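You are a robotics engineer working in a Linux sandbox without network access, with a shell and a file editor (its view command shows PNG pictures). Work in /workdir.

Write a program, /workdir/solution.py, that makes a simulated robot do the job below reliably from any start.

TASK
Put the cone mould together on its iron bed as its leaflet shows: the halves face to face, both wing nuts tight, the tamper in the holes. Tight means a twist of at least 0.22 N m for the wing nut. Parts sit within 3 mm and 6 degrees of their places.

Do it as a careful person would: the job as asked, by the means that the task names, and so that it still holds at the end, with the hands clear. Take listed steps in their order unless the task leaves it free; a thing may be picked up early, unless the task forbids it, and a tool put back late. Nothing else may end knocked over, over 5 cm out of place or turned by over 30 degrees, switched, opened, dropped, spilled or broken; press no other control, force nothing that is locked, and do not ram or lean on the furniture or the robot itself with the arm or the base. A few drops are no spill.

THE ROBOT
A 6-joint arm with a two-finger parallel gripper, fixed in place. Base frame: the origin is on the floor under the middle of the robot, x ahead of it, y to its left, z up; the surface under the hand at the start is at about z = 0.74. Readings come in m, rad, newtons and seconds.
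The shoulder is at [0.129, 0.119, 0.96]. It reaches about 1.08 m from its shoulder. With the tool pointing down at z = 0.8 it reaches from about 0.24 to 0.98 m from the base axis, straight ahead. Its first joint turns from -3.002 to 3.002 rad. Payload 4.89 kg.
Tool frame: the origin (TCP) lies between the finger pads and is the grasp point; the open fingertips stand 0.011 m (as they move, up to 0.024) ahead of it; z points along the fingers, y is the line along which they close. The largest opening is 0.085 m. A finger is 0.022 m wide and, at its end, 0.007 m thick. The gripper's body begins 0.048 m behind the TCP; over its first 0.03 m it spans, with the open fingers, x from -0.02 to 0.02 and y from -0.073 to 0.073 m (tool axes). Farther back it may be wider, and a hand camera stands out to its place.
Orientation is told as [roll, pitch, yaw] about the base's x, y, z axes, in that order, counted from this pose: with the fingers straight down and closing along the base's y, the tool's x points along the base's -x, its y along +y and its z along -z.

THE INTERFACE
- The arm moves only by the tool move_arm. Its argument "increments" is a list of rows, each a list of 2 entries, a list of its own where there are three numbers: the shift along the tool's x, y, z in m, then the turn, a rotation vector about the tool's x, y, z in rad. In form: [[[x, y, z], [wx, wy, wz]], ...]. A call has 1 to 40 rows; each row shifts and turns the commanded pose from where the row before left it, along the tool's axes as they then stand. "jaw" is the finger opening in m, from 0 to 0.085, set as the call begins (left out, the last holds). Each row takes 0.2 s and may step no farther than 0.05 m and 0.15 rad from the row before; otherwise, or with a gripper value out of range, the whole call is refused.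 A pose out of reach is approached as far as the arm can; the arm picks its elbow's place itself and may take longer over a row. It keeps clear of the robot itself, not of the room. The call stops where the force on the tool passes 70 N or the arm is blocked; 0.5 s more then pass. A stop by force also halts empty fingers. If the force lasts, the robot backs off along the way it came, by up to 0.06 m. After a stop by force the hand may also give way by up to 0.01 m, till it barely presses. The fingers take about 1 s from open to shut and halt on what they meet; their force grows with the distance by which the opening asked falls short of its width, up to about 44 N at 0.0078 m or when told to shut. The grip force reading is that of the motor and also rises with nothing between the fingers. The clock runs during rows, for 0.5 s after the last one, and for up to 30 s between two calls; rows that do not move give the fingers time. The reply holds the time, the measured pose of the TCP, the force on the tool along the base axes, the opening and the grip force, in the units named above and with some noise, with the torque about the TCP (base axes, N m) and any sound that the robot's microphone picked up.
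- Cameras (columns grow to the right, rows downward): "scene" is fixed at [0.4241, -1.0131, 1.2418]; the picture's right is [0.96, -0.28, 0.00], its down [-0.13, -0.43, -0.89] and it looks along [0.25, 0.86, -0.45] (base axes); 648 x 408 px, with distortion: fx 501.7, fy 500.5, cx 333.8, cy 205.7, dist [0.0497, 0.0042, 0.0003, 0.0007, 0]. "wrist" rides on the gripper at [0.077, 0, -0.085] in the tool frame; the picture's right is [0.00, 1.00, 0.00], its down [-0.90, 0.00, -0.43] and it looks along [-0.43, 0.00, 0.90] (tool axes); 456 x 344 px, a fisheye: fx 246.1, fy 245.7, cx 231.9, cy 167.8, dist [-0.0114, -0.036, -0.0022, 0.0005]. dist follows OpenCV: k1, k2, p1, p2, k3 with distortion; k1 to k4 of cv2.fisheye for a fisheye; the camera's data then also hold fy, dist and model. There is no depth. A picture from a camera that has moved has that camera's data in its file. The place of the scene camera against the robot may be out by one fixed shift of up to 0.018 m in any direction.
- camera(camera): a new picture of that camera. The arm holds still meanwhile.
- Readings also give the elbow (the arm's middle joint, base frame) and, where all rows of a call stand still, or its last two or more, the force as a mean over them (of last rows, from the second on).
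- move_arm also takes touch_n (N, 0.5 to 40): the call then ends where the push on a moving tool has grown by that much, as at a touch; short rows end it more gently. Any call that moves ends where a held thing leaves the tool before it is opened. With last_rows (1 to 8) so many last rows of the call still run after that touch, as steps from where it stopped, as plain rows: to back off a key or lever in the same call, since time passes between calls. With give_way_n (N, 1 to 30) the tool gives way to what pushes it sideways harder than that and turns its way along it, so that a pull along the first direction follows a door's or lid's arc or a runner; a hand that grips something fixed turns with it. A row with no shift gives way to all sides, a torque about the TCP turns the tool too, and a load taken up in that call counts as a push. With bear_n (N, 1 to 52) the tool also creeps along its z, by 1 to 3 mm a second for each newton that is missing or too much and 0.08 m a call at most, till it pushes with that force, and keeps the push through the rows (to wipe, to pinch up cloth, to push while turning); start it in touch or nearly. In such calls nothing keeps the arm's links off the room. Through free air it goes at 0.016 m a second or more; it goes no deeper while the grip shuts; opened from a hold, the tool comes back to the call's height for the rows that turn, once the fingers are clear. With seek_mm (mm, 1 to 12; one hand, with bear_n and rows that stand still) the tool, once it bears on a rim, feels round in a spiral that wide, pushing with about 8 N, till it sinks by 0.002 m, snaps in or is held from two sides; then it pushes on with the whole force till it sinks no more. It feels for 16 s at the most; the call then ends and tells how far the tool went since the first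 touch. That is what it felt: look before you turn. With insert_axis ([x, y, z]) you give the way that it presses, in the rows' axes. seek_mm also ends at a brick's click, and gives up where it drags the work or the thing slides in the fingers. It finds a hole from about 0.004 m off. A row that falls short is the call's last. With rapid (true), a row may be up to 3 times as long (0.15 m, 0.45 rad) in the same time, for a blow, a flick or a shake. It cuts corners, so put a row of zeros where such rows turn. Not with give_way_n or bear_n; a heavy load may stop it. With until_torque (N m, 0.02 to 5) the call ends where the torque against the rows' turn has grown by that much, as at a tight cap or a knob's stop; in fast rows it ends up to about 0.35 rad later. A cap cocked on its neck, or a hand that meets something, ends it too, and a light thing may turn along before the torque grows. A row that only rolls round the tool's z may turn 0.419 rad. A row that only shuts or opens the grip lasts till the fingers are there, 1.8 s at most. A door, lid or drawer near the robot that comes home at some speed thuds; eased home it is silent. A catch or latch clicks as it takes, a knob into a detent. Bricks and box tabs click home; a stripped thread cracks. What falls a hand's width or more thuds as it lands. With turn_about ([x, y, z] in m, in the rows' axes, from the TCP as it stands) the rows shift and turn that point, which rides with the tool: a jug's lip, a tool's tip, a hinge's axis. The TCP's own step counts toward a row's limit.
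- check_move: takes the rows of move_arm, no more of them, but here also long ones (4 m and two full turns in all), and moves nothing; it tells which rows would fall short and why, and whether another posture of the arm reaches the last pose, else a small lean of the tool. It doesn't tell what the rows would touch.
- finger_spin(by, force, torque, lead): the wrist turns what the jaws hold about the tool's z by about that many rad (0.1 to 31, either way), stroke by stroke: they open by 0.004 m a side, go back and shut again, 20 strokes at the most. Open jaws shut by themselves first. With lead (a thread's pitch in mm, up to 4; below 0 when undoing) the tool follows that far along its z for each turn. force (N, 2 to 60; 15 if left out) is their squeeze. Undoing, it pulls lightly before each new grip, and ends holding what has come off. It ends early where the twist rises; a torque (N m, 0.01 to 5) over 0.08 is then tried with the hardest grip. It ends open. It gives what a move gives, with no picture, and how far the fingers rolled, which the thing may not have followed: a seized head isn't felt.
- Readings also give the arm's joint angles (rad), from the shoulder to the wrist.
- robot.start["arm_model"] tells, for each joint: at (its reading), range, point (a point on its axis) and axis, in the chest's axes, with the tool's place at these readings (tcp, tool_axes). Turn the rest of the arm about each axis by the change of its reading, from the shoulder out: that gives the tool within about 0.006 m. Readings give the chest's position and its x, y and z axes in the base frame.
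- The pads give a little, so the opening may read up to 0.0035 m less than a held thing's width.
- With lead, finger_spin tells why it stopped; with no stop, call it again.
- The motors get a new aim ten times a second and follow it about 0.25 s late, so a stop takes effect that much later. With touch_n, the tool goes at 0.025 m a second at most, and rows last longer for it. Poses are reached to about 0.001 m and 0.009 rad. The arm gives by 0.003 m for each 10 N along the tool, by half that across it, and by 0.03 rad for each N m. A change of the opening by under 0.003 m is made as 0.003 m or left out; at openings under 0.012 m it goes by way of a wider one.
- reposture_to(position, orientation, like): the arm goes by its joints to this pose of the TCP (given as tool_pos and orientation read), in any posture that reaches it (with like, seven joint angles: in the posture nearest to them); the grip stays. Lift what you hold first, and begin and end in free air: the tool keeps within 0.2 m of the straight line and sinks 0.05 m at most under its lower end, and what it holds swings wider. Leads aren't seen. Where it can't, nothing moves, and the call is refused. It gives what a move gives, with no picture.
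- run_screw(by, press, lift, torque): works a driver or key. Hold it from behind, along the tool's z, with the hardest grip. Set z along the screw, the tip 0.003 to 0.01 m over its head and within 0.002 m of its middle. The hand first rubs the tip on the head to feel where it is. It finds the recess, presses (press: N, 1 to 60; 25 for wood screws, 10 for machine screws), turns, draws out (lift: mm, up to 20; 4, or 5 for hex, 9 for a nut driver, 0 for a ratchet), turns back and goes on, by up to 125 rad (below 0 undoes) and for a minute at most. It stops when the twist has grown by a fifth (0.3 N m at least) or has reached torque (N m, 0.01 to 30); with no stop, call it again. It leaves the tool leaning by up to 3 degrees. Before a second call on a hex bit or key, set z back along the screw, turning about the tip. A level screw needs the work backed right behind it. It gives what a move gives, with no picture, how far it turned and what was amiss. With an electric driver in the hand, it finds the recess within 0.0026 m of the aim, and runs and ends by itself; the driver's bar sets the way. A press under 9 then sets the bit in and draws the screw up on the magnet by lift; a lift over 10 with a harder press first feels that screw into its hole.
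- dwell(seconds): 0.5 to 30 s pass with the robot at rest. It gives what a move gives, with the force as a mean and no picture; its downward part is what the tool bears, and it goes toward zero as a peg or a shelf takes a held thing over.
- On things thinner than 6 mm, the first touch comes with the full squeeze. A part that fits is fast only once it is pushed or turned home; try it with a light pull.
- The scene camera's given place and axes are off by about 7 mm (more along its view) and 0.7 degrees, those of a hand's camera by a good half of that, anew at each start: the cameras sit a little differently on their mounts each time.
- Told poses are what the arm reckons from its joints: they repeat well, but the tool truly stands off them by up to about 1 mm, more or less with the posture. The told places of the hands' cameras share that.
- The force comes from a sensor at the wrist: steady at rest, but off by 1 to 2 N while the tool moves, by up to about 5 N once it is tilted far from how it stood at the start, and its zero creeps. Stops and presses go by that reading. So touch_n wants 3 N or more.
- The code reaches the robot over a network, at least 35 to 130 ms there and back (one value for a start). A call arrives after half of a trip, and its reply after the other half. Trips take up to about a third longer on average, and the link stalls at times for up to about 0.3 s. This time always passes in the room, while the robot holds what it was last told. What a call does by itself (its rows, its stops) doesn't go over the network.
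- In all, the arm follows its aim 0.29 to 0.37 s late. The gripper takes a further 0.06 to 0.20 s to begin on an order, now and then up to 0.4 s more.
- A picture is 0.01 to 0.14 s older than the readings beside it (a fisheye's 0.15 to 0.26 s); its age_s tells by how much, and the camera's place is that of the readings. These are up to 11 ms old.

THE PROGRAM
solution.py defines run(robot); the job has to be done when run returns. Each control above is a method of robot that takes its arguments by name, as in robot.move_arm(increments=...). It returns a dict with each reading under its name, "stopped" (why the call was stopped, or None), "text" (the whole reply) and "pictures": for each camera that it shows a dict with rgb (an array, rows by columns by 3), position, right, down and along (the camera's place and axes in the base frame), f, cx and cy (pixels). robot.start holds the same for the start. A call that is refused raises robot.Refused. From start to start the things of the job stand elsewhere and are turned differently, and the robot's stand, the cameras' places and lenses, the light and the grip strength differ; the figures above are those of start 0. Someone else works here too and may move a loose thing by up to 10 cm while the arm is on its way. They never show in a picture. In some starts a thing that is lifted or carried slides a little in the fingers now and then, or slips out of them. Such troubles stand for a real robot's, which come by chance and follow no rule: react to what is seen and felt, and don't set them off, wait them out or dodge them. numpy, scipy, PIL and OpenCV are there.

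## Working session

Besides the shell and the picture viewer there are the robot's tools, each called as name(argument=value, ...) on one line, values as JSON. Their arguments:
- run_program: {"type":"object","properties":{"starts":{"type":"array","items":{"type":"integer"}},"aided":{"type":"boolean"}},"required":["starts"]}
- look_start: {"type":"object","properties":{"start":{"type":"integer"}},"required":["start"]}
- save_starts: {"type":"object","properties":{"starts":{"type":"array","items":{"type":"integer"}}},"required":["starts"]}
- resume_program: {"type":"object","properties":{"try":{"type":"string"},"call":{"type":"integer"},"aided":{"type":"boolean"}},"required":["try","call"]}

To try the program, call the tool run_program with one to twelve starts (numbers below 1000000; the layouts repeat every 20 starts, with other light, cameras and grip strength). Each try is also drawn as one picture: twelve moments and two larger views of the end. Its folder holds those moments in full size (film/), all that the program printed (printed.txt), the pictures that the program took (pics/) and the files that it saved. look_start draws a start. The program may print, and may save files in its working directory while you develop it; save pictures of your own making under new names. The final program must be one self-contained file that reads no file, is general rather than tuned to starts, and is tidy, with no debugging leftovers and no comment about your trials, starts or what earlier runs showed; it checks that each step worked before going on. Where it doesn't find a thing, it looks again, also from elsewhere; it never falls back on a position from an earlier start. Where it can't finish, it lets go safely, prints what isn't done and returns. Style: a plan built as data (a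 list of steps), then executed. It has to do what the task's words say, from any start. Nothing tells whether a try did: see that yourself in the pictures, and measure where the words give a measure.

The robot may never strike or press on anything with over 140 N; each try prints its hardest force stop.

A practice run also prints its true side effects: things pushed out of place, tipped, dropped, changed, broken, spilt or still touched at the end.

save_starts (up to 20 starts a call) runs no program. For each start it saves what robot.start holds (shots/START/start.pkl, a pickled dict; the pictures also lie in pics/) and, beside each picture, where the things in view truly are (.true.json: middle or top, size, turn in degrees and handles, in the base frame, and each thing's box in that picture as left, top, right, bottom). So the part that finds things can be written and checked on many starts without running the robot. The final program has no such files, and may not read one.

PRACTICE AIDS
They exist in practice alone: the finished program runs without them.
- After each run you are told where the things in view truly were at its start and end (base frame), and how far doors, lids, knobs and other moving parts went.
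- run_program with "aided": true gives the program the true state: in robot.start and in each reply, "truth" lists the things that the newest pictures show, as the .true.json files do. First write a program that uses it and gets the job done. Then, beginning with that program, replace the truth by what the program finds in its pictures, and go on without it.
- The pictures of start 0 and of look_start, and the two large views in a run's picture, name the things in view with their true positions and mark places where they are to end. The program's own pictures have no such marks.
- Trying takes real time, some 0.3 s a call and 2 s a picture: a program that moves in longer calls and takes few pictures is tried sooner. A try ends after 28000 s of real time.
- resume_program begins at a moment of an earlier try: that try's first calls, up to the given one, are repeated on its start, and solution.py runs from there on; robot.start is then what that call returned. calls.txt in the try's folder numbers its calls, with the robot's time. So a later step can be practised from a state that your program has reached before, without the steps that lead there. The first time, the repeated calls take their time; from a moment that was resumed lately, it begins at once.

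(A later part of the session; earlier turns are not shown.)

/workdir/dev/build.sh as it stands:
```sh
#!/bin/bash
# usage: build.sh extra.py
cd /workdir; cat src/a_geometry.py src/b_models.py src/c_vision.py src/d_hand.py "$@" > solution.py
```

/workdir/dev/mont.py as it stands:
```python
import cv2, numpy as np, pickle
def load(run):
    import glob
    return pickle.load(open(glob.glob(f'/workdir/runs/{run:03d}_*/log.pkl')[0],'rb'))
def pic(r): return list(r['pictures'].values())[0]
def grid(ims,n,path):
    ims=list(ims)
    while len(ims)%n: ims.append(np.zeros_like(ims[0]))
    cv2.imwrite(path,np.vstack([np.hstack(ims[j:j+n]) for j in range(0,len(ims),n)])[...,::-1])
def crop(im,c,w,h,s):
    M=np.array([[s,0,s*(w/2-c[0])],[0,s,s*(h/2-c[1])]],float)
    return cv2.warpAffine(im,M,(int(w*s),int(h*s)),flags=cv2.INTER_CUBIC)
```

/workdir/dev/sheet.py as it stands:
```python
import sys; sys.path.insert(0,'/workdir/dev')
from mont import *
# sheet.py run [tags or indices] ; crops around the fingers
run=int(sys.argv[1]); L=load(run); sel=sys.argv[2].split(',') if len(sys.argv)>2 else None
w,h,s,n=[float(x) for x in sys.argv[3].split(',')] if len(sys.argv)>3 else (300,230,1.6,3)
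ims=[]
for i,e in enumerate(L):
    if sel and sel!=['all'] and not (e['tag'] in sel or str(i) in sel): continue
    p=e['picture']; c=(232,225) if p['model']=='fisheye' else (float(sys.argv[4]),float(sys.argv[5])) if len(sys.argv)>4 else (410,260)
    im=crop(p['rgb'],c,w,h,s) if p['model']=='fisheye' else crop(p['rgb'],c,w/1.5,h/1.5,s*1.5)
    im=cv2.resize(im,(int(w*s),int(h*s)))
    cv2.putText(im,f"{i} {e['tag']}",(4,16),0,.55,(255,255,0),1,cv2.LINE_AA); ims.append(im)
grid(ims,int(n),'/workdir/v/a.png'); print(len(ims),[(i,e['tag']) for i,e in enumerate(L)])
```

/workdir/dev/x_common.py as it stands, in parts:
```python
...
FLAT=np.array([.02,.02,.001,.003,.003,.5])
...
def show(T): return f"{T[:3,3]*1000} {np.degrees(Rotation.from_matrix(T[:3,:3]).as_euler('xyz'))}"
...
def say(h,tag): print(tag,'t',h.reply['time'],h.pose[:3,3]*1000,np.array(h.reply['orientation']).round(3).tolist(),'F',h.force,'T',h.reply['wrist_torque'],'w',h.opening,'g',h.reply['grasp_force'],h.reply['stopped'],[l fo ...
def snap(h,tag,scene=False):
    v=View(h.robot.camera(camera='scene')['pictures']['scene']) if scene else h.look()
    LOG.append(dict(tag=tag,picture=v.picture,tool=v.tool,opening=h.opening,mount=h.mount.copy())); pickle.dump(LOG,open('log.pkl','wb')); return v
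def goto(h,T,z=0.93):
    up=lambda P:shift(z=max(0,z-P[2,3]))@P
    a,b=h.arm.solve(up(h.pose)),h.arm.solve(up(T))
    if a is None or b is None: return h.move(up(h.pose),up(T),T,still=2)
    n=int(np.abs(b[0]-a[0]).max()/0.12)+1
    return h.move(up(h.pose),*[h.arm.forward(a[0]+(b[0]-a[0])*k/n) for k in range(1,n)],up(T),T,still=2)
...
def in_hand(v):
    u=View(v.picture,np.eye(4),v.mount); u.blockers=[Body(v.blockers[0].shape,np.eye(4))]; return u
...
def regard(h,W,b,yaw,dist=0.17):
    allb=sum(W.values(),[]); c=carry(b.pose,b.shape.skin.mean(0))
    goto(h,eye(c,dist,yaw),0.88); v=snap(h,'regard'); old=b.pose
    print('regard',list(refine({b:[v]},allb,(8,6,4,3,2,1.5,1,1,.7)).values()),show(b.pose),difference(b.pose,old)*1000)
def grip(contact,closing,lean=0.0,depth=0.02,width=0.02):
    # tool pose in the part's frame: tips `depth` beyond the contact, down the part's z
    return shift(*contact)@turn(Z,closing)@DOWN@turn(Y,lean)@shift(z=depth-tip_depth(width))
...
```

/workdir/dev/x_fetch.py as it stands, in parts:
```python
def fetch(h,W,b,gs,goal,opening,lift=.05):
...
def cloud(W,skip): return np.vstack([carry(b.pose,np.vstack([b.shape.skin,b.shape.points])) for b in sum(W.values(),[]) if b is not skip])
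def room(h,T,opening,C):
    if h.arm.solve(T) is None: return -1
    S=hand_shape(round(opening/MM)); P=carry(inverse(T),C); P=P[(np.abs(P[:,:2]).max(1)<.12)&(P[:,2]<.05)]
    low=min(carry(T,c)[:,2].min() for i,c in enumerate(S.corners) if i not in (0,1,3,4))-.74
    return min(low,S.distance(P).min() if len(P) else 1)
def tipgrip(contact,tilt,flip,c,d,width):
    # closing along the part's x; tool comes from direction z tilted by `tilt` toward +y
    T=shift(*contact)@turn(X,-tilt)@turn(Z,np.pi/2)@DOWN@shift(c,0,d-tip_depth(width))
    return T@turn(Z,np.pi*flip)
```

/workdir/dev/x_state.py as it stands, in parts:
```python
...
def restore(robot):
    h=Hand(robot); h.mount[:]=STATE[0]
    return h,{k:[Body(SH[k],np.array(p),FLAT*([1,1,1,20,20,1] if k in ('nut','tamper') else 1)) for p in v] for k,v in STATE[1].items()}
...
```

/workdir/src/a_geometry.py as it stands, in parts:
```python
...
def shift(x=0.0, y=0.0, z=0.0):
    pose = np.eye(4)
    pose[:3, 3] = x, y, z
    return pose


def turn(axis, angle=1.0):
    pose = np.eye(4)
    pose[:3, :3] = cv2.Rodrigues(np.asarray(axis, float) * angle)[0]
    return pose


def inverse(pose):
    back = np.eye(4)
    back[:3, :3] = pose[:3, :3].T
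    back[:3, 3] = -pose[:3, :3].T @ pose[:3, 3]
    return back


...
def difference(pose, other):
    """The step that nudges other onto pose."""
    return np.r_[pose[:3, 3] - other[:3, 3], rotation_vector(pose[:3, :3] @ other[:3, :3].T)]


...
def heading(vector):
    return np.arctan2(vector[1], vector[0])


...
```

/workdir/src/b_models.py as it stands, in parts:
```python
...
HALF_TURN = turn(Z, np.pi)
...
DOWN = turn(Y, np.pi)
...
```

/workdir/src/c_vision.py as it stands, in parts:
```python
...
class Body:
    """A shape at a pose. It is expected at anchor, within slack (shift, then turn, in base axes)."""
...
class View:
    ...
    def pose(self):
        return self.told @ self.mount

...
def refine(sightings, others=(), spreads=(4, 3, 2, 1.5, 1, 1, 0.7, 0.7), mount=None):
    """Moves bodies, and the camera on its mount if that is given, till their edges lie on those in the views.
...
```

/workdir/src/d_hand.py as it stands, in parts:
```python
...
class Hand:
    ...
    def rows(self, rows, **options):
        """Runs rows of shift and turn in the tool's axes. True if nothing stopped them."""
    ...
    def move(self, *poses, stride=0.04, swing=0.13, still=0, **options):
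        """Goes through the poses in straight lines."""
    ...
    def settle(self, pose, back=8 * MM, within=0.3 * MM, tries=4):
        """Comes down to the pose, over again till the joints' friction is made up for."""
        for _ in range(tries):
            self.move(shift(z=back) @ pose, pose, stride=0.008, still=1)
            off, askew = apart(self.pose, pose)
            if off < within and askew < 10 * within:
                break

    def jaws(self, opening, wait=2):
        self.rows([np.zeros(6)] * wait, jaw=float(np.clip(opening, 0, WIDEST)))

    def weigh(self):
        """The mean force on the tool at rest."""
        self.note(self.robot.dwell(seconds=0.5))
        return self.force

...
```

```bash
cd /workdir; head -42 runs/010_start0/printed.txt | cut -c1-230; python dev/sheet.py 10 all 150,115,2.4,4 430 280
```

```text
shut t 339.6 [ 775.  -428.1  848.5] [0.002, -0.004, -0.248] F [0.7 1.7 1.6] T [-0.02, 0.07, 0.0] w 0.0388 g 43.9 None ['mean force: [0.25, 1.39, 1.39]']
turned t 342.9 [ 775.2 -428.   847.9] [0.004, 0.002, 2.894] F [-0.8  0.2 -0.1] T [-0.03, -0.09, 0.03] w 0.0388 g 43.8 None []
shut t 349.1 [ 775.3 -427.9  847.4] [-0.003, 0.0, -0.251] F [-0.4  0.7  0.6] T [-0.1, -0.03, 0.0] w 0.0388 g 43.7 None ['mean force: [-0.28, 0.76, 0.85]']
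turned t 352.4 [ 775.1 -428.   846.8] [-0.002, -0.004, 2.892] F [-0.4  0.9  0.8] T [-0.1, -0.04, 0.03] w 0.0388 g 43.4 None []
shut t 359.1 [ 775.2 -428.2  845.9] [-0.002, 0.0, -0.25] F [ 0.   0.5 -0.1] T [-0.03, 0.02, -0.01] w 0.0388 g 42.9 None ['mean force: [-0.22, 0.31, -0.13]']
turned t 362.4 [ 775.2 -428.3  845.3] [-0.002, 0.0, 2.892] F [-0.2 -0.2  0.3] T [0.05, 0.02, 0.04] w 0.0388 g 42.3 None []
shut t 368.7 [ 775.2 -428.3  845.5] [0.0, 0.007, -0.255] F [0.2 0.4 1.3] T [-0.07, 0.01, -0.02] w 0.0388 g 44.0 None ['mean force: [0.41, 0.43, 0.51]']
turned t 372.9 [ 775.5 -427.8  845.1] [0.0, 0.0, 2.89] F [ 0.   0.1 -2. ] T [-0.03, 0.02, 0.0] w 0.0388 g 43.6 None []
shut t 379.8 [ 775.4 -428.1  845.4] [-0.002, 0.001, -0.253] F [-1.  -2.4  0.3] T [-0.22, 0.03, 0.01] w 0.0388 g 44.7 None ['mean force: [-0.72, -1.51, 0.44]']
turned t 383.1 [ 775.  -427.8  844.8] [0.0, 0.002, 2.892] F [-0.4 -2.2  0.1] T [-0.14, 0.06, 0.03] w 0.0388 g 43.4 None []
shut t 390.1 [ 775.2 -428.1  845.1] [0.003, -0.002, -0.255] F [0.1 0.  3.1] T [0.04, 0.05, 0.01] w 0.0388 g 42.9 None ['mean force: [0.1, 0.15, 1.89]']
turned t 393.4 [ 775.1 -428.   844.4] [0.002, 0.0, 2.89] F [0.4 0.8 0.3] T [-0.08, 0.09, 0.03] w 0.0388 g 42.2 None []
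shut t 400.2 [ 774.8 -428.   843.6] [-0.001, 0.003, -0.255] F [-0.3  0.7  0.4] T [-0.08, -0.03, 0.0] w 0.0388 g 42.6 None ['mean force: [0.05, 0.64, 0.43]']
turned t 404.4 [ 775.7 -428.1  843. ] [-0.002, -0.004, 2.888] F [-0.1  0.6 -2.6] T [-0.1, 0.0, 0.0] w 0.0388 g 42.4 None []
shut t 411.9 [ 775.  -428.1  843. ] [0.002, -0.004, -0.253] F [-0.1  0.1  0.5] T [0.02, -0.01, 0.0] w 0.0388 g 42.6 None ['mean force: [-0.16, 0.2, 0.46]']
turned t 415.4 [ 775.3 -428.1  842.4] [0.002, -0.004, 2.887] F [0.3 0.3 0.3] T [-0.02, 0.07, 0.02] w 0.0388 g 42.8 None []
shut t 421.6 [ 775.4 -428.   842.8] [0.0, 0.0, -0.256] F [-0.1  0.3  0.9] T [-0.02, 0.0, 0.01] w 0.0388 g 43.7 None ['mean force: [0.18, 0.18, 0.67]']
turned t 425.8 [ 775.1 -427.9  842.2] [0.0, 0.002, 2.887] F [-0.1  1.2 -1.8] T [-0.17, 0.02, -0.03] w 0.0388 g 44.0 None []
shut t 433.1 [ 775.3 -427.9  842.8] [-0.004, -0.002, -0.257] F [0.1 0.4 1.3] T [-0.01, 0.02, 0.0] w 0.0388 g 42.3 None ['mean force: [-0.08, 0.18, 1.03]']
turned t 436.4 [ 775.5 -428.   842.2] [-0.002, -0.002, 2.885] F [-0.1  1.   0.7] T [-0.01, -0.05, 0.04] w 0.0388 g 41.8 None []
shut t 442.6 [ 775.3 -428.   841.7] [0.005, 0.007, -0.258] F [0.1 0.2 1.1] T [0.0, 0.02, -0.01] w 0.0388 g 43.8 None ['mean force: [0.28, 0.22, 0.92]']
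turned t 445.9 [ 775.6 -428.   841.1] [0.002, -0.002, 2.885] F [0.4 0.3 0.1] T [-0.04, 0.08, 0.02] w 0.0388 g 43.3 None []
shut t 452.7 [ 774.4 -427.8  841.7] [0.0, 0.0, -0.257] F [-0.4  1.   3.2] T [-0.14, 0.01, 0.0] w 0.0388 g 42.6 None ['mean force: [-0.79, 0.86, 2.26]']
turned t 456.1 [ 775.9 -428.2  840.7] [0.002, 0.004, 2.877] F [ 3.8 -0.8  1.7] T [-0.12, 0.0, 0.06] w 0.0388 g 42.7 None []
shut t 462.6 [ 775.  -428.   840.5] [0.0, -0.002, -0.26] F [-0.8 -1.9  1.3] T [-0.06, -0.05, -0.01] w 0.0388 g 44.1 None ['mean force: [-0.58, -0.69, 0.78]']
turned t 467.0 [ 775.5 -428.   840.2] [0.002, -0.002, -3.123] F [-0.5  0.6  0.5] T [-0.19, 0.03, -0.05] w 0.0388 g 43.9 stopped in row 13: the torque grew by the amount asked; the commanded pose is now the measured one []
rest t 468.2 [ 775.5 -428.   840.2] [0.002, -0.001, -3.119] F [-0.5  0.9  0.5] T [-0.11, -0.04, -0.04] w 0.0388 g 43.2 None ['mean force: [-0.03, 0.62, 0.52]']
tq 0.3 t 473.1 [ 775.4 -428.1  840.1] [0.0, -0.002, 2.566] F [0.5 0.  0.9] T [-0.01, 0.09, 0.1] w 0.0388 g 44.2 None []
  rest t 474.3 [ 775.4 -428.1  840.1] [0.0, -0.002, 2.564] F [0.2 0.2 0.8] T [0.0, 0.07, 0.05] w 0.0388 g 43.6 None ['mean force: [0.39, 0.02, 0.79]']
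  open t 475.4 [ 775.5 -428.1  840.1] [0.0, -0.002, 2.564] F [0.4 0.  0.8] T [0.0, 0.08, 0.0] w 0.05 g 0.1 None ['mean force: [0.39, -0.02, 0.73]']
  shut t 477.6 [ 775.4 -428.1  840.3] [0.0, -0.002, 2.564] F [0.1 0.  0.8] T [0.01, 0.05, -0.01] w 0.0388 g 42.7 None ['mean force: [0.44, 0.0, 0.86]']
tq 0.3 t 482.5 [ 774.5 -428.6  838.8] [-0.07, 0.0, 2.494] F [28.3 27.5  0.4] T [0.0, -0.31, -0.04] w 0.0388 g 42.4 None []
  rest t 483.6 [ 774.5 -428.7  838.8] [-0.071, 0.0, 2.494] F [28.2 27.1  0.4] T [0.03, -0.35, -0.02] w 0.0388 g 42.6 None ['mean force: [28.04, 27.34, 0.27]']
  open t 486.0 [ 774.6 -427.9  838.5] [-0.07, 0.0, 2.494] F [-0.2  0.6  0.6] T [-0.1, 0.0, 0.0] w 0.05 g 0.0 None ['mean force: [-0.67, -0.68, 0.47]']
  shut t 487.7 [ 774.3 -428.4  838.7] [-0.068, 0.0, 2.494] F [-0.6 -0.1  1.5] T [-0.09, 0.01, -0.01] w 0.0388 g 44.3 None ['mean force: [-0.66, -0.01, 1.15]']
tq 0.45 t 488.6 [ 774.3 -428.4  838.7] [-0.068, 0.0, 2.494] F [-0.8  0.   1.4] T [-0.1, -0.01, -0.02] w 0.0388 g 43.5 None ['out of reach, approached as far as the arm can: row 1 (row 1: joint 6 at its end (1 is at the shoulder); 
  rest t 489.7 [ 774.3 -428.4  838.7] [-0.068, 0.0, 2.494] F [-0.4  0.   1.9] T [-0.11, 0.04, -0.02] w 0.0388 g 43.4 None ['mean force: [-0.66, -0.01, 1.5]']
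  open t 491.1 [ 774.4 -428.1  838.6] [-0.068, 0.0, 2.494] F [-0.2  0.7  0.9] T [-0.12, 0.01, 0.0] w 0.05 g 0.0 None ['mean force: [-0.39, 0.33, 1.04]']
  shut t 493.1 [ 774.2 -428.3  838.8] [-0.068, 0.0, 2.494] F [-0.4 -2.2  0.4] T [-0.1, 0.05, 0.01] w 0.0388 g 42.5 None ['mean force: [-0.47, -1.35, 0.48]']
tq 0.6 t 498.0 [ 773.6 -429.1  837.5] [-0.143, -0.012, 2.473] F [31.4 28.4  0.4] T [0.19, -0.25, -0.02] w 0.0384 g 41.2 None []
  rest t 499.1 [ 773.6 -429.1  837.5] [-0.145, -0.012, 2.473] F [31.5 28.4  0.4] T [0.22, -0.25, -0.02] w 0.0384 g 40.9 None ['mean force: [31.12, 28.26, 0.59]']
  open t 501.1 [ 773.9 -427.7  837.7] [-0.143, -0.014, 2.473] F [-0.6 -0.8  1. ] T [0.08, -0.06, 0.01] w 0.05 g 0.2 None ['mean force: [-0.78, -0.9, 0.91]']
11 [(0, 'turned'), (1, 'turned'), (2, 'turned'), (3, 'turned'), (4, 'tight'), (5, 'tight'), (6, 'tight'), (7, 'tight'), (8, 'tight'), (9, 'end'), (10, 'end')]
```

View /workdir/v/a.png

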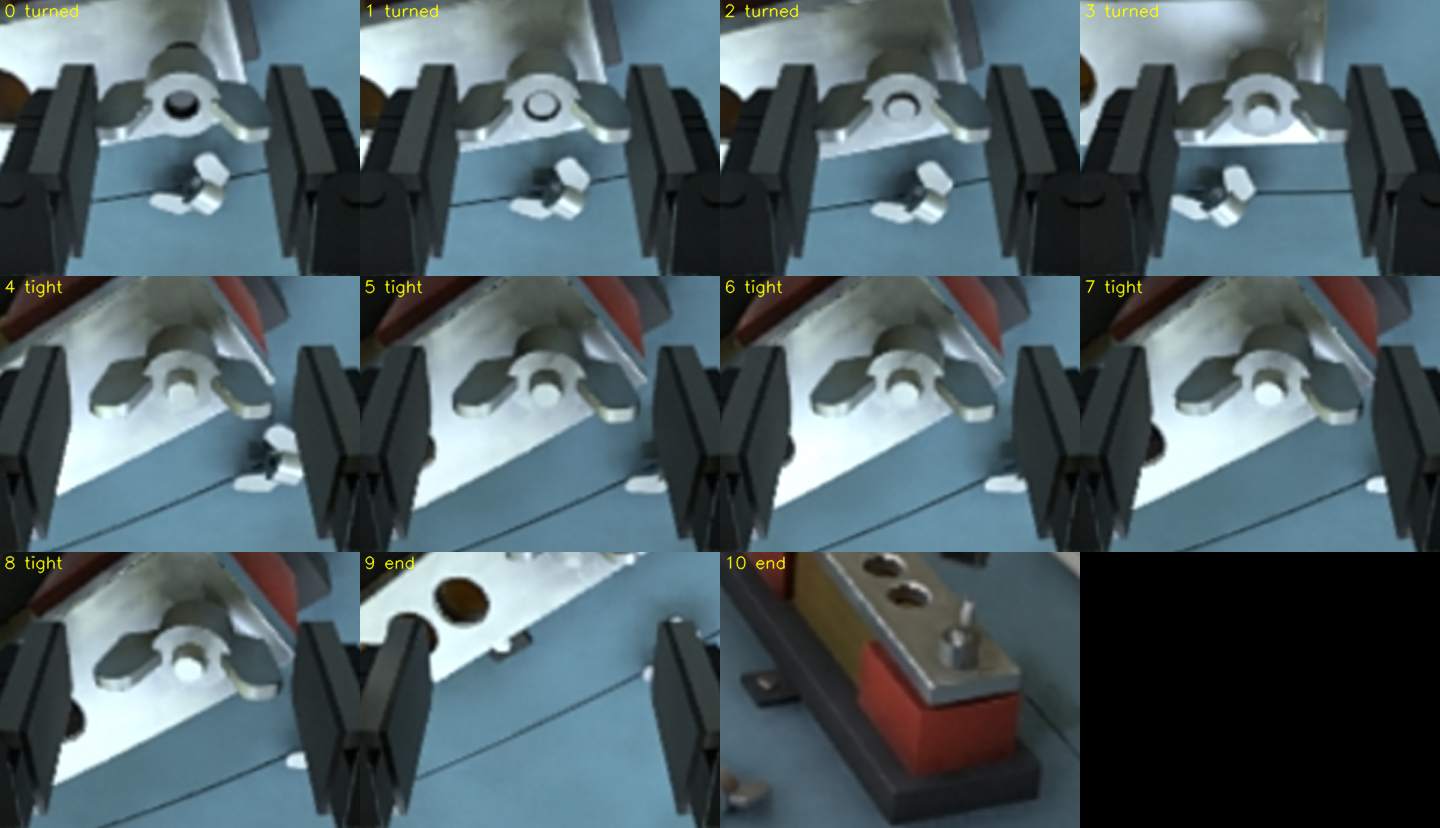

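```bash
cd /workdir; grep -n " 45[0-9]\.\| 46[0-9]\." runs/010_start0/calls.txt; cat > dev/x6.py <<'E'
def roll(h,angle,step=.3,lead=0.0,**k):
    n=int(abs(angle)/step)+1
    return h.rows([[0,0,lead*angle/n/2/np.pi,0,0,angle/n]]*n,**k)
def upright(h,p):
    return shift(*p)@turn(Z,heading(-h.pose[:3,0]))@DOWN
def run(robot):
    h,W=restore(robot); stud=np.array([.7752,-.4281]); z=.8405; total=0
    for i in range(6):
        h.jaws(.05,1); roll(h,-np.pi,.4); h.move(upright(h,[*stud,z]),still=1); h.jaws(0,1); say(h,'shut'); z-=.000625
        for k in range(10):
            roll(h,np.pi/10,.08,.00125); total+=np.pi/10; moving=h.reply['wrist_torque'][2]; h.weigh(); print('%.2f'%total,moving,h.reply['wrist_torque'],h.force,h.opening,h.reply['orientation'][2],h.reply['text'].split('\n')[-1] if 'hear' in h.reply['text'] or 'sound' in h.reply['text'] else '')
            if abs(moving)>.7: break
        snap(h,'s%d'%i,1)
        if abs(moving)>.7: break
    h.jaws(.05,1); snap(h,'open'); h.move(shift(z=.06)@h.pose,still=2); snap(h,'end'); snap(h,'end',1)
E
dev/build.sh dev/x_common.py dev/x_state.py dev/x_fetch.py dev/x6.py
```

```text
272:272 450.6 s move_arm
273:273 452.7 s move_arm
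274:274 456.1 s move_arm
275:275 457.6 s move_arm
276:276 459.9 s move_arm
277:277 461.0 s move_arm
278:278 462.6 s move_arm
279:279 467.0 s move_arm
280:280 467.1 s camera
281:281 468.2 s dwell
```

resume_program(try="010_start0", call=274)

```text
start 0: the program ran to its end; ended at 593 s after 105 calls; force stops 0; side effects: none; picture: runs/011_start0/film.png
truly, at the start (base frame, m): mould half middle [0.864, -0.247, 0.763], turned -113.0 degrees; end clamp middle [0.668, -0.332, 0.757], turned 66.0 degrees; mould half middle [0.68, -0.062, 0.763], turned 178.0 degrees; end clamp middle [0.865, -0.431, 0.757], turned -178.0 degrees; filling plate middle [0.571, -0.45, 0.745], turned -81.0 degrees; pin tamper middle [0.571, -0.141, 0.749], turned 88.0 degrees; wing nut middle [0.724, -0.508, 0.748], turned -52.0 degrees; wing nut middle [0.677, -0.409, 0.748], turned 125.0 degrees; cork middle [0.57, 0.0, 0.75], turned -90.0 degrees; match holder middle [0.645, 0.04, 0.768], turned -90.0 degrees; cork middle [0.57, 0.06, 0.75], turned -90.0 degrees; cork middle [0.57, 0.12, 0.75], turned -90.0 degrees; brass burner middle [0.645, 0.14, 0.768], turned -90.0 degrees; sliding lid middle [0.765, 0.047, 0.75], turned -90.0 degrees; cork middle [0.57, 0.18, 0.75], turned -90.0 degrees
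truly, at the end (base frame, m): mould half middle [0.767, -0.34, 0.777], turned 90.0 degrees; end clamp middle [0.775, -0.267, 0.777], turned 90.0 degrees; mould half middle [0.783, -0.34, 0.777], turned -90.0 degrees; end clamp middle [0.775, -0.413, 0.777], turned -90.0 degrees; filling plate middle [0.775, -0.34, 0.811], turned 90.0 degrees; pin tamper middle [0.571, -0.141, 0.749], turned 88.0 degrees; wing nut middle [0.775, -0.428, 0.818], turned 17.0 degrees; wing nut middle [0.677, -0.409, 0.748], turned 125.0 degrees; mould leaflet middle [1.022, -0.302, 0.873], turned -88.0 degrees
 0.8  0.6] 0.0388 -2.456 
2.51 0.06 [-0.07, 0.04, 0.03] [ 4.1 -1.   0.1] 0.0388 -2.772 
2.83 0.06 [0.0, -0.08, 0.04] [ 3.  -1.5  0.8] 0.0388 -3.082 
3.14 0.04 [-0.01, 0.04, 0.03] [ 4.1 -1.4 -0.2] 0.0388 2.887 
shut t 496.3 [ 775.5 -428.1  839.8] [0.0, 0.003, -0.262] F [0.4 0.3 0.2] T [-0.04, 0.08, -0.01] w 0.0388 g 42.5 None ['mean force: [0.18, 0.54, 0.18]']
3.46 0.05 [-0.05, 0.03, 0.01] [0.  0.3 0.5] 0.0388 -0.576 
3.77 0.06 [-0.03, 0.05, 0.02] [0.  0.2 0.5] 0.0388 -0.887 
4.08 0.04 [-0.08, -0.03, 0.01] [-0.6  0.4  0.1] 0.0388 -1.201 
4.40 0.04 [0.0, 0.02, 0.03] [-0.1 -0.1  0.6] 0.0388 -1.515 
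4.71 0.06 [-0.09, 0.06, 0.02] [0.  0.8 0.2] 0.0388 -1.829 
5.03 0.05 [-0.16, 0.06, 0.03] [0.1 1.4 0.3] 0.0388 -2.14 
5.34 0.05 [-0.08, 0.09, 0.02] [0.3 0.8 0.3] 0.0388 -2.457 
5.65 0.05 [-0.13, -0.08, 0.05] [-4.6  2.7  0.9] 0.0388 -2.768 
5.97 0.05 [-0.1, 0.1, 0.05] [-3.   2.3  0.1] 0.0388 -3.082 
6.28 0.05 [-0.09, 0.06, 0.04] [-3.4  2.3  0.5] 0.0388 2.885 
shut t 529.6 [ 774.8 -427.9  839.8] [-0.004, 0.002, -0.258] F [-0.2  0.5  0.9] T [-0.08, -0.01, -0.01] w 0.0388 g 42.6 None ['mean force: [-0.07, 0.35, 0.47]']
6.60 0.05 [-0.13, 0.0, 0.02] [-0.1  1.   0.4] 0.0388 -0.571 
6.91 0.06 [-0.06, 0.07, 0.04] [0.3 0.7 0.6] 0.0388 -0.888 
7.23 0.05 [0.05, -0.04, 0.04] [0.1 2.8 0.4] 0.0388 -1.203 
7.54 0.06 [-0.01, 0.04, 0.04] [0.5 3.1 0.4] 0.0388 -1.512 
7.85 0.07 [-0.07, 0.04, 0.03] [0.6 3.8 0.4] 0.0388 -1.826 
8.17 0.09 [0.0, -0.03, 0.05] [0.4 3.2 0.8] 0.0388 -2.142 
8.48 0.07 [-0.01, -0.05, 0.04] [0.2 3.3 0.9] 0.0388 -2.456 
8.80 0.05 [0.0, -0.01, 0.04] [ 0.1  0.1 -0.6] 0.0388 -2.772 
9.11 0.07 [-0.01, -0.01, 0.02] [ 3.6 -1.5  0.6] 0.0388 -3.08 
9.42 0.07 [-0.05, 0.1, 0.04] [ 4.6 -1.3  0.4] 0.0388 2.885 
shut t 563.5 [ 775.3 -427.9  838.9] [-0.002, 0.004, -0.26] F [-0.8  0.8 -0.4] T [-0.1, -0.07, -0.01] w 0.0388 g 42.3 None ['mean force: [-0.72, 0.89, 0.01]']
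9.74 0.11 [0.11, 0.08, 0.05] [ 0.4 -0.6 -0.1] 0.0388 -0.573 
10.05 0.09 [-0.01, -0.05, 0.03] [-0.8  0.   0.5] 0.0388 -0.885 
10.37 0.07 [-0.11, 0.09, 0.02] [0.4 0.8 0.9] 0.0388 -1.201 
10.68 0.21 [-0.07, 0.05, 0.18] [ 0.2  0.4 -0.1] 0.0384 -1.512 
11.00 -0.04 [0.02, 0.13, -0.04] [1.1 0.6 1. ] 0.016 -1.824 
11.31 0.03 [-0.04, -0.01, -0.02] [-0.3  0.4  0.3] 0.016 -2.138 
11.62 0.18 [0.03, -0.01, 0.18] [-0.2 -0.1  0.6] 0.0156 -2.445 
11.94 0.25 [-0.07, 0.05, 0.22] [0.8 0.7 0.6] 0.0168 -2.756 
12.25 0.01 [0.01, 0.01, -0.02] [-0.3  0.  -0.2] 0.0163 -3.082 
12.57 1.19 [-0.15, -0.09, 1.18] [-1.3  0.4  0.1] 0.0168 2.925
```

```bash
cd /workdir; cat runs/011_start0/printed.txt | cut -c1-200; python dev/sheet.py 11 all 240,170,2,3 410 255
```

```text
shut t 462.6 [ 775.  -427.9  840.5] [0.002, -0.002, -0.262] F [0.2 2.2 1.2] T [-0.04, -0.03, 0.0] w 0.0388 g 43.9 None ['mean force: [0.04, 1.35, 0.7]']
0.31 0.03 [-0.09, -0.02, 0.0] [-0.2  0.9  0.4] 0.0388 -0.569 
0.63 0.04 [0.01, -0.01, 0.0] [-0.2  0.   0.6] 0.0388 -0.885 
0.94 0.04 [-0.11, -0.06, 0.02] [-0.6  0.7  0.5] 0.0388 -1.201 
1.26 0.05 [-0.04, -0.05, 0.01] [-0.4  0.2  0.2] 0.0388 -1.513 
1.57 0.06 [0.03, -0.01, 0.03] [-0.3 -0.1  0.9] 0.0388 -1.829 
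1.88 0.04 [-0.13, 0.06, 0.02] [ 0.3  1.  -0.1] 0.0388 -2.143 
2.20 0.06 [-0.13, -0.02, 0.02] [-0.2  0.8  0.6] 0.0388 -2.456 
2.51 0.06 [-0.07, 0.04, 0.03] [ 4.1 -1.   0.1] 0.0388 -2.772 
2.83 0.06 [0.0, -0.08, 0.04] [ 3.  -1.5  0.8] 0.0388 -3.082 
3.14 0.04 [-0.01, 0.04, 0.03] [ 4.1 -1.4 -0.2] 0.0388 2.887 
shut t 496.3 [ 775.5 -428.1  839.8] [0.0, 0.003, -0.262] F [0.4 0.3 0.2] T [-0.04, 0.08, -0.01] w 0.0388 g 42.5 None ['mean force: [0.18, 0.54, 0.18]']
3.46 0.05 [-0.05, 0.03, 0.01] [0.  0.3 0.5] 0.0388 -0.576 
3.77 0.06 [-0.03, 0.05, 0.02] [0.  0.2 0.5] 0.0388 -0.887 
4.08 0.04 [-0.08, -0.03, 0.01] [-0.6  0.4  0.1] 0.0388 -1.201 
4.40 0.04 [0.0, 0.02, 0.03] [-0.1 -0.1  0.6] 0.0388 -1.515 
4.71 0.06 [-0.09, 0.06, 0.02] [0.  0.8 0.2] 0.0388 -1.829 
5.03 0.05 [-0.16, 0.06, 0.03] [0.1 1.4 0.3] 0.0388 -2.14 
5.34 0.05 [-0.08, 0.09, 0.02] [0.3 0.8 0.3] 0.0388 -2.457 
5.65 0.05 [-0.13, -0.08, 0.05] [-4.6  2.7  0.9] 0.0388 -2.768 
5.97 0.05 [-0.1, 0.1, 0.05] [-3.   2.3  0.1] 0.0388 -3.082 
6.28 0.05 [-0.09, 0.06, 0.04] [-3.4  2.3  0.5] 0.0388 2.885 
shut t 529.6 [ 774.8 -427.9  839.8] [-0.004, 0.002, -0.258] F [-0.2  0.5  0.9] T [-0.08, -0.01, -0.01] w 0.0388 g 42.6 None ['mean force: [-0.07, 0.35, 0.47]']
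6.60 0.05 [-0.13, 0.0, 0.02] [-0.1  1.   0.4] 0.0388 -0.571 
6.91 0.06 [-0.06, 0.07, 0.04] [0.3 0.7 0.6] 0.0388 -0.888 
7.23 0.05 [0.05, -0.04, 0.04] [0.1 2.8 0.4] 0.0388 -1.203 
7.54 0.06 [-0.01, 0.04, 0.04] [0.5 3.1 0.4] 0.0388 -1.512 
7.85 0.07 [-0.07, 0.04, 0.03] [0.6 3.8 0.4] 0.0388 -1.826 
8.17 0.09 [0.0, -0.03, 0.05] [0.4 3.2 0.8] 0.0388 -2.142 
8.48 0.07 [-0.01, -0.05, 0.04] [0.2 3.3 0.9] 0.0388 -2.456 
8.80 0.05 [0.0, -0.01, 0.04] [ 0.1  0.1 -0.6] 0.0388 -2.772 
9.11 0.07 [-0.01, -0.01, 0.02] [ 3.6 -1.5  0.6] 0.0388 -3.08 
9.42 0.07 [-0.05, 0.1, 0.04] [ 4.6 -1.3  0.4] 0.0388 2.885 
shut t 563.5 [ 775.3 -427.9  838.9] [-0.002, 0.004, -0.26] F [-0.8  0.8 -0.4] T [-0.1, -0.07, -0.01] w 0.0388 g 42.3 None ['mean force: [-0.72, 0.89, 0.01]']
9.74 0.11 [0.11, 0.08, 0.05] [ 0.4 -0.6 -0.1] 0.0388 -0.573 
10.05 0.09 [-0.01, -0.05, 0.03] [-0.8  0.   0.5] 0.0388 -0.885 
10.37 0.07 [-0.11, 0.09, 0.02] [0.4 0.8 0.9] 0.0388 -1.201 
10.68 0.21 [-0.07, 0.05, 0.18] [ 0.2  0.4 -0.1] 0.0384 -1.512 
11.00 -0.04 [0.02, 0.13, -0.04] [1.1 0.6 1. ] 0.016 -1.824 
11.31 0.03 [-0.04, -0.01, -0.02] [-0.3  0.4  0.3] 0.016 -2.138 
11.62 0.18 [0.03, -0.01, 0.18] [-0.2 -0.1  0.6] 0.0156 -2.445 
11.94 0.25 [-0.07, 0.05, 0.22] [0.8 0.7 0.6] 0.0168 -2.756 
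12.25 0.01 [0.01, 0.01, -0.02] [-0.3  0.  -0.2] 0.0163 -3.082 
12.57 1.19 [-0.15, -0.09, 1.18] [-1.3  0.4  0.1] 0.0168 2.925 
7 [(0, 's0'), (1, 's1'), (2, 's2'), (3, 's3'), (4, 'open'), (5, 'end'), (6, 'end')]
```

View /workdir/v/a.png

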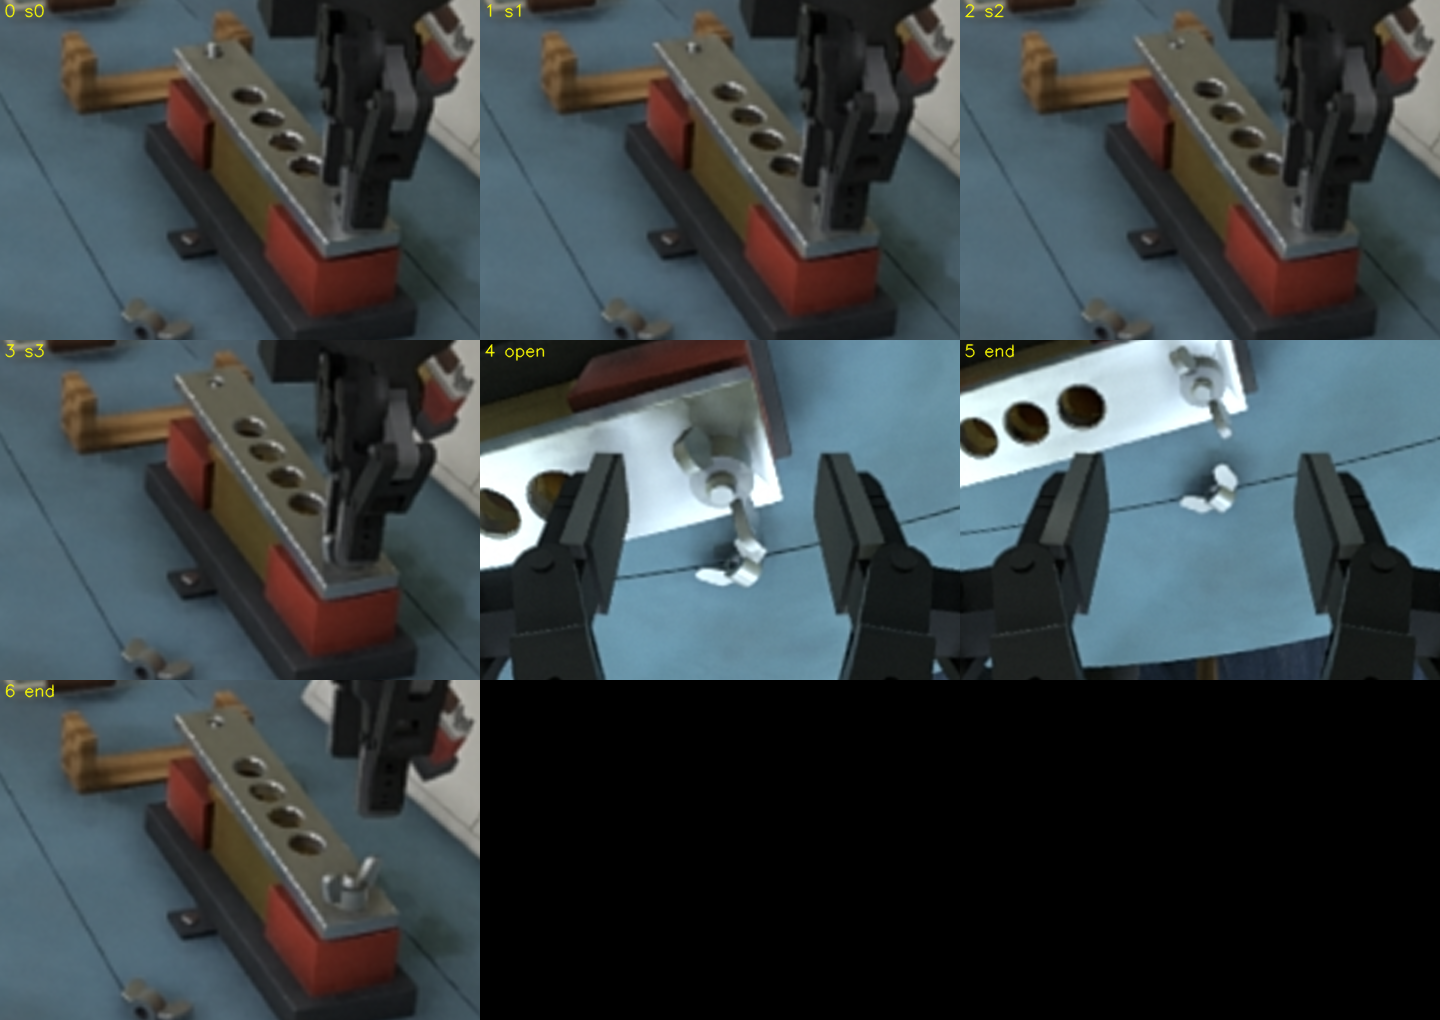

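```bash
cd /workdir; sed -n 150,165p runs/008_start0/calls.txt; cat > dev/x7.py <<'E'
def pingrip(theta,flip):
    # tool at theta from +y toward +z in the tamper's frame
    y0=-.0075; z0=-.0105-(.0086-y0)*np.tan(theta)
    mid=np.array([0,y0+.011*np.sin(theta),z0-.011*np.cos(theta)])
    return tipgrip(mid,np.pi/2-theta,flip,0,0,.0275)
def run(robot):
    h,W=restore(robot); bed=W['bed'][0]; allb=sum(W.values(),[]); W['plate'][0].pose=bed.pose@shift(0,0,.060)
    rest=W['rest'][0]; b=W['tamper'][0]
    regard(h,W,rest,0.2,.2); regard(h,W,rest,1.4,.2)
    if b.pose[2,1]<0: b.pose=b.anchor=b.pose@HALF_TURN
    C=cloud(W,b); opts=[]; tau=np.radians(35)
    for theta in np.radians([20]):
        for flip in (0,1):
            g=pingrip(theta,flip)
            for k in (0,1):
                goal=rest.pose@turn(Z,np.pi*k)@shift(0,-.009,.0425)@turn(X,tau)@shift(0,.009,0)
                r=room(h,b.pose@g,.036,C),room(h,goal@g,.036,C); print(flip,k,r)
                opts.append((min(r),g,goal))
    r,g,goal=max(opts,key=lambda o:o[0])
    T=b.pose@g; regard(h,W,b,heading(np.cross(T[:3,1],Z)),.15); T=b.pose@g
    goto(h,T@shift(z=-.04),.88); h.jaws(.036,3); v=snap(h,'lean')
    h.move(T@shift(z=-.02),T,stride=.008,still=2); say(h,'at'); snap(h,'at'); h.jaws(0,1); say(h,'shut'); held=inverse(h.pose)@b.pose; snap(h,'shut')
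    h.move(shift(z=.03)@h.pose,stride=.01); print(h.weigh())
    goto(h,shift(z=.05)@goal@g,.88); v=snap(h,'hover')
    hb=Body(b.shape,held,np.array([.003,.0005,.003,.02,.1,.02])); print(refine({hb:[in_hand(v)]}).values(),difference(hb.pose,held)*1000)
    T=goal@inverse(hb.pose); h.move(shift(z=.006)@T,stride=.01); h.move(shift(z=-.003)@T,stride=.002,touch_n=3); say(h,'touch');  print(difference(h.pose,T)*1000)
    snap(h,'touch'); snap(h,'touch',1); h.jaws(.036,4); say(h,'open'); snap(h,'open'); snap(h,'open',1); h.move(h.pose@shift(z=-.05),stride=.01,still=2); say(h,'out'); snap(h,'out')
    b.pose=b.anchor=goal@shift(0,-.009,0)@turn(X,-tau)@shift(0,.009,0); b.slack=FLAT
    print(show(b.pose))
    goal=bed.pose@shift(0,0,.070)
    held=fetch(h,W,b,[grip((0,0,.018),a,0,.013,.018) for a in (0,np.pi)],goal,.04,.05)
    T=goal@inverse(held); h.settle(shift(z=.04)@T); h.move(shift(z=.012)@T,stride=.008,touch_n=5); say(h,'down');  h.move(shift(z=-.003)@T,stride=.003,touch_n=4); say(h,'down'); print(difference(h.pose,T)*1000)
    h.jaws(.04,2); h.move(shift(z=.07)@h.pose,stride=.015,still=2); b.pose=b.anchor=goal; v=snap(h,'placed'); snap(h,'placed',1)
    print(refine({b:[v]},allb).values(),show(inverse(bed.pose)@b.pose))
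E
dev/build.sh dev/x_common.py dev/x_state.py dev/x_fetch.py dev/x7.py
```

```text
150 239.4 s move_arm
151 241.0 s move_arm
152 242.7 s move_arm
153 242.8 s camera
154 244.3 s move_arm
155 245.4 s dwell
156 245.5 s camera
157 247.9 s move_arm
158 249.0 s dwell
159 249.1 s camera
160 250.8 s move_arm
161 253.0 s move_arm
162 253.1 s camera
163 262.0 s move_arm
164 262.1 s camera
165 265.6 s move_arm
```

resume_program(try="008_start0", call=183)

```text
start 0: the program ran to its end; ended at 375 s after 48 calls; force stops 0; side effects: none; picture: runs/012_start0/film.png
truly, at the start (base frame, m): mould half middle [0.864, -0.247, 0.763], turned -113.0 degrees; end clamp middle [0.668, -0.332, 0.757], turned 66.0 degrees; mould half middle [0.68, -0.062, 0.763], turned 178.0 degrees; end clamp middle [0.865, -0.431, 0.757], turned -178.0 degrees; filling plate middle [0.571, -0.45, 0.745], turned -81.0 degrees; pin tamper middle [0.571, -0.141, 0.749], turned 88.0 degrees; wing nut middle [0.724, -0.508, 0.748], turned -52.0 degrees; wing nut middle [0.677, -0.409, 0.748], turned 125.0 degrees; cork middle [0.57, 0.0, 0.75], turned -90.0 degrees; match holder middle [0.645, 0.04, 0.768], turned -90.0 degrees; cork middle [0.57, 0.06, 0.75], turned -90.0 degrees; cork middle [0.57, 0.12, 0.75], turned -90.0 degrees; brass burner middle [0.645, 0.14, 0.768], turned -90.0 degrees; sliding lid middle [0.765, 0.047, 0.75], turned -90.0 degrees; cork middle [0.57, 0.18, 0.75], turned -90.0 degrees
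truly, at the end (base frame, m): mould half middle [0.767, -0.34, 0.777], turned 90.0 degrees; end clamp middle [0.775, -0.267, 0.777], turned 90.0 degrees; end clamp middle [0.775, -0.413, 0.777], turned -90.0 degrees; filling plate middle [0.775, -0.341, 0.805], turned 90.0 degrees; pin tamper middle [0.776, -0.337, 0.811], turned 90.0 degrees; wing nut middle [0.639, -0.42, 0.751], turned 89.0 degrees; wing nut middle [0.677, -0.409, 0.748], turned 125.0 degrees; mould leaflet middle [1.022, -0.302, 0.873], turned -88.0 degrees; sliding lid middle [0.765, 0.047, 0.75], turned -90.0 degrees; cork middle [0.57, 0.0, 0.75], turned -90.0 degrees; match holder middle [0.645, 0.04, 0.768], turned -90.0 degrees
.8  -0.4 ]
0 0 (np.float64(0.03501971371368662), np.float64(0.011187573641796726))
0 1 (np.float64(0.03501971371368662), np.float64(0.003077032327442872))
1 0 (np.float64(0.03501971371368662), np.float64(0.011187573641796726))
1 1 (np.float64(0.03501971371368662), np.float64(-0.007600332162388597))
regard [np.float64(0.5110335675147775)] [ 579.33 -141.47  748.31] [89.05 -0.63 87.85] [  0.34  -0.19  -0.69  10.44 -17.03  -2.69]
at t 318.8 [ 560.4 -140.2  766.6] [-0.017, -0.339, 3.114] F [0.6 1.1 0.3] T [-0.12, 0.06, 0.04] w 0.0364 g 0.0 None ['mean force: [1.01, 0.89, 0.13]']
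shut t 320.3 [ 560.5 -140.1  766.7] [-0.017, -0.339, 3.114] F [1.3 0.7 0.3] T [-0.06, 0.18, 0.02] w 0.0287 g 43.4 None ['mean force: [1.09, 0.89, 0.48]']
[ 0.3  1.2 -1.7]
dict_values([np.float64(0.47426667555701424)]) [-0.38 -0.7   0.96 -6.09 11.74  4.15]
touch t 337.2 [ 775.4 -135.7  784.2] [-0.009, 0.592, 1.583] F [-0.4 -0.2  0.7] T [0.11, -0.12, 0.08] w 0.0287 g 44.0 stopped in row 5: the force on the tool changed by as much as was asked; the commanded pose now lies on the row's line, as far along as the tool got []
[ 0.45 -0.17 -0.01  0.58 -4.36  2.24]
open t 339.2 [ 775.4 -135.7  784.1] [-0.007, 0.592, 1.583] F [-0.9 -0.2  0.1] T [0.09, -0.05, 0.05] w 0.036 g 0.4 None ['mean force: [-0.71, -0.28, 0.31]']
out t 341.7 [ 775.1 -107.3  825.4] [-0.007, 0.592, 1.583] F [-0.4  0.   0. ] T [0.03, 0.0, 0.02] w 0.036 g 0.1 None ['mean force: [-0.26, -0.05, -0.16]']
[ 775.   -160.13  782.22] [-0.   -0.05  0.09]
regard [np.float64(0.36515173199816625)] [ 774.01 -161.65  783.81] [-0.   -0.06  1.54] [-0.99 -1.53  1.59 -0.01 -0.16 25.35]
[0.3 0.5 1.1]
shut t 354.4 [ 774.  -161.9  813.6] [0.0, 0.005, 0.031] F [0.2 1.1 1.6] T [-0.15, 0.19, -0.02] w 0.018 g 43.3 None ['mean force: [0.33, 0.83, 1.12]']
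weight [-0.1  0.3 -0.8]
dict_values([np.float64(0.6710728053631301)]) [ 2.   -0.31 -2.82 -2.36 32.74 -2.98]
dict_values([np.float64(0.6051222371814523)]) [-0.65  1.08 -0.4  -0.33  0.97  2.92]
down t 370.0 [ 775.7 -339.9  850. ] [-0.007, -0.023, 1.571] F [-1.1  0.5  3. ] T [-0.06, -0.05, -0.01] w 0.018 g 43.3 None []
down t 371.1 [ 775.7 -340.   850.1] [-0.007, -0.024, 1.571] F [ 0.1 -0.3  1. ] T [-0.04, -0.01, 0.02] w 0.018 g 44.1 stopped in row 2: the force on the tool changed by as much as was asked; the commanded pose now lies on the row's line, as far along as the tool got []
[ 0.15 -0.07 13.69 -2.13 -0.69 -1.71]
dict_values([np.float64(0.6194768963490177)]) [ 2.03  0.2  70.8 ] [-0.05 -0.02 -0.29]
```

```bash
cd /workdir; cat runs/012_start0/printed.txt | cut -c1-250; python dev/sheet.py 12 3,4,5,6,7,8,9,10,11,13,14,15 300,230,1.2,4 385 220
```

```text
regard [np.float64(0.7962276039894356)] [ 775.15 -160.09  740.09] [ 0.06 -0.1   0.11] [ 0.15 -0.09  0.09  1.08 -1.72  2.  ]
regard [np.float64(0.7571441370191694)] [ 775.04 -160.13  739.72] [-0.   -0.05  0.09] [-0.12 -0.04 -0.38 -1.15  0.8  -0.4 ]
0 0 (np.float64(0.03501971371368662), np.float64(0.011187573641796726))
0 1 (np.float64(0.03501971371368662), np.float64(0.003077032327442872))
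1 0 (np.float64(0.03501971371368662), np.float64(0.011187573641796726))
1 1 (np.float64(0.03501971371368662), np.float64(-0.007600332162388597))
regard [np.float64(0.5110335675147775)] [ 579.33 -141.47  748.31] [89.05 -0.63 87.85] [  0.34  -0.19  -0.69  10.44 -17.03  -2.69]
at t 318.8 [ 560.4 -140.2  766.6] [-0.017, -0.339, 3.114] F [0.6 1.1 0.3] T [-0.12, 0.06, 0.04] w 0.0364 g 0.0 None ['mean force: [1.01, 0.89, 0.13]']
shut t 320.3 [ 560.5 -140.1  766.7] [-0.017, -0.339, 3.114] F [1.3 0.7 0.3] T [-0.06, 0.18, 0.02] w 0.0287 g 43.4 None ['mean force: [1.09, 0.89, 0.48]']
[ 0.3  1.2 -1.7]
dict_values([np.float64(0.47426667555701424)]) [-0.38 -0.7   0.96 -6.09 11.74  4.15]
touch t 337.2 [ 775.4 -135.7  784.2] [-0.009, 0.592, 1.583] F [-0.4 -0.2  0.7] T [0.11, -0.12, 0.08] w 0.0287 g 44.0 stopped in row 5: the force on the tool changed by as much as was asked; the commanded pose now lies on the row's line, as far along 
[ 0.45 -0.17 -0.01  0.58 -4.36  2.24]
open t 339.2 [ 775.4 -135.7  784.1] [-0.007, 0.592, 1.583] F [-0.9 -0.2  0.1] T [0.09, -0.05, 0.05] w 0.036 g 0.4 None ['mean force: [-0.71, -0.28, 0.31]']
out t 341.7 [ 775.1 -107.3  825.4] [-0.007, 0.592, 1.583] F [-0.4  0.   0. ] T [0.03, 0.0, 0.02] w 0.036 g 0.1 None ['mean force: [-0.26, -0.05, -0.16]']
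[ 775.   -160.13  782.22] [-0.   -0.05  0.09]
regard [np.float64(0.36515173199816625)] [ 774.01 -161.65  783.81] [-0.   -0.06  1.54] [-0.99 -1.53  1.59 -0.01 -0.16 25.35]
[0.3 0.5 1.1]
shut t 354.4 [ 774.  -161.9  813.6] [0.0, 0.005, 0.031] F [0.2 1.1 1.6] T [-0.15, 0.19, -0.02] w 0.018 g 43.3 None ['mean force: [0.33, 0.83, 1.12]']
weight [-0.1  0.3 -0.8]
dict_values([np.float64(0.6710728053631301)]) [ 2.   -0.31 -2.82 -2.36 32.74 -2.98]
dict_values([np.float64(0.6051222371814523)]) [-0.65  1.08 -0.4  -0.33  0.97  2.92]
down t 370.0 [ 775.7 -339.9  850. ] [-0.007, -0.023, 1.571] F [-1.1  0.5  3. ] T [-0.06, -0.05, -0.01] w 0.018 g 43.3 None []
down t 371.1 [ 775.7 -340.   850.1] [-0.007, -0.024, 1.571] F [ 0.1 -0.3  1. ] T [-0.04, -0.01, 0.02] w 0.018 g 44.1 stopped in row 2: the force on the tool changed by as much as was asked; the commanded pose now lies on the row's line, as far along 
[ 0.15 -0.07 13.69 -2.13 -0.69 -1.71]
dict_values([np.float64(0.6194768963490177)]) [ 2.03  0.2  70.8 ] [-0.05 -0.02 -0.29]
12 [(0, 'regard'), (1, 'regard'), (2, 'regard'), (3, 'lean'), (4, 'at'), (5, 'shut'), (6, 'hover'), (7, 'touch'), (8, 'touch'), (9, 'open'), (10, 'open'), (11, 'out'), (12, 'regard'), (13, 'hover'), (14, 'placed'), (15, 'placed')]
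```

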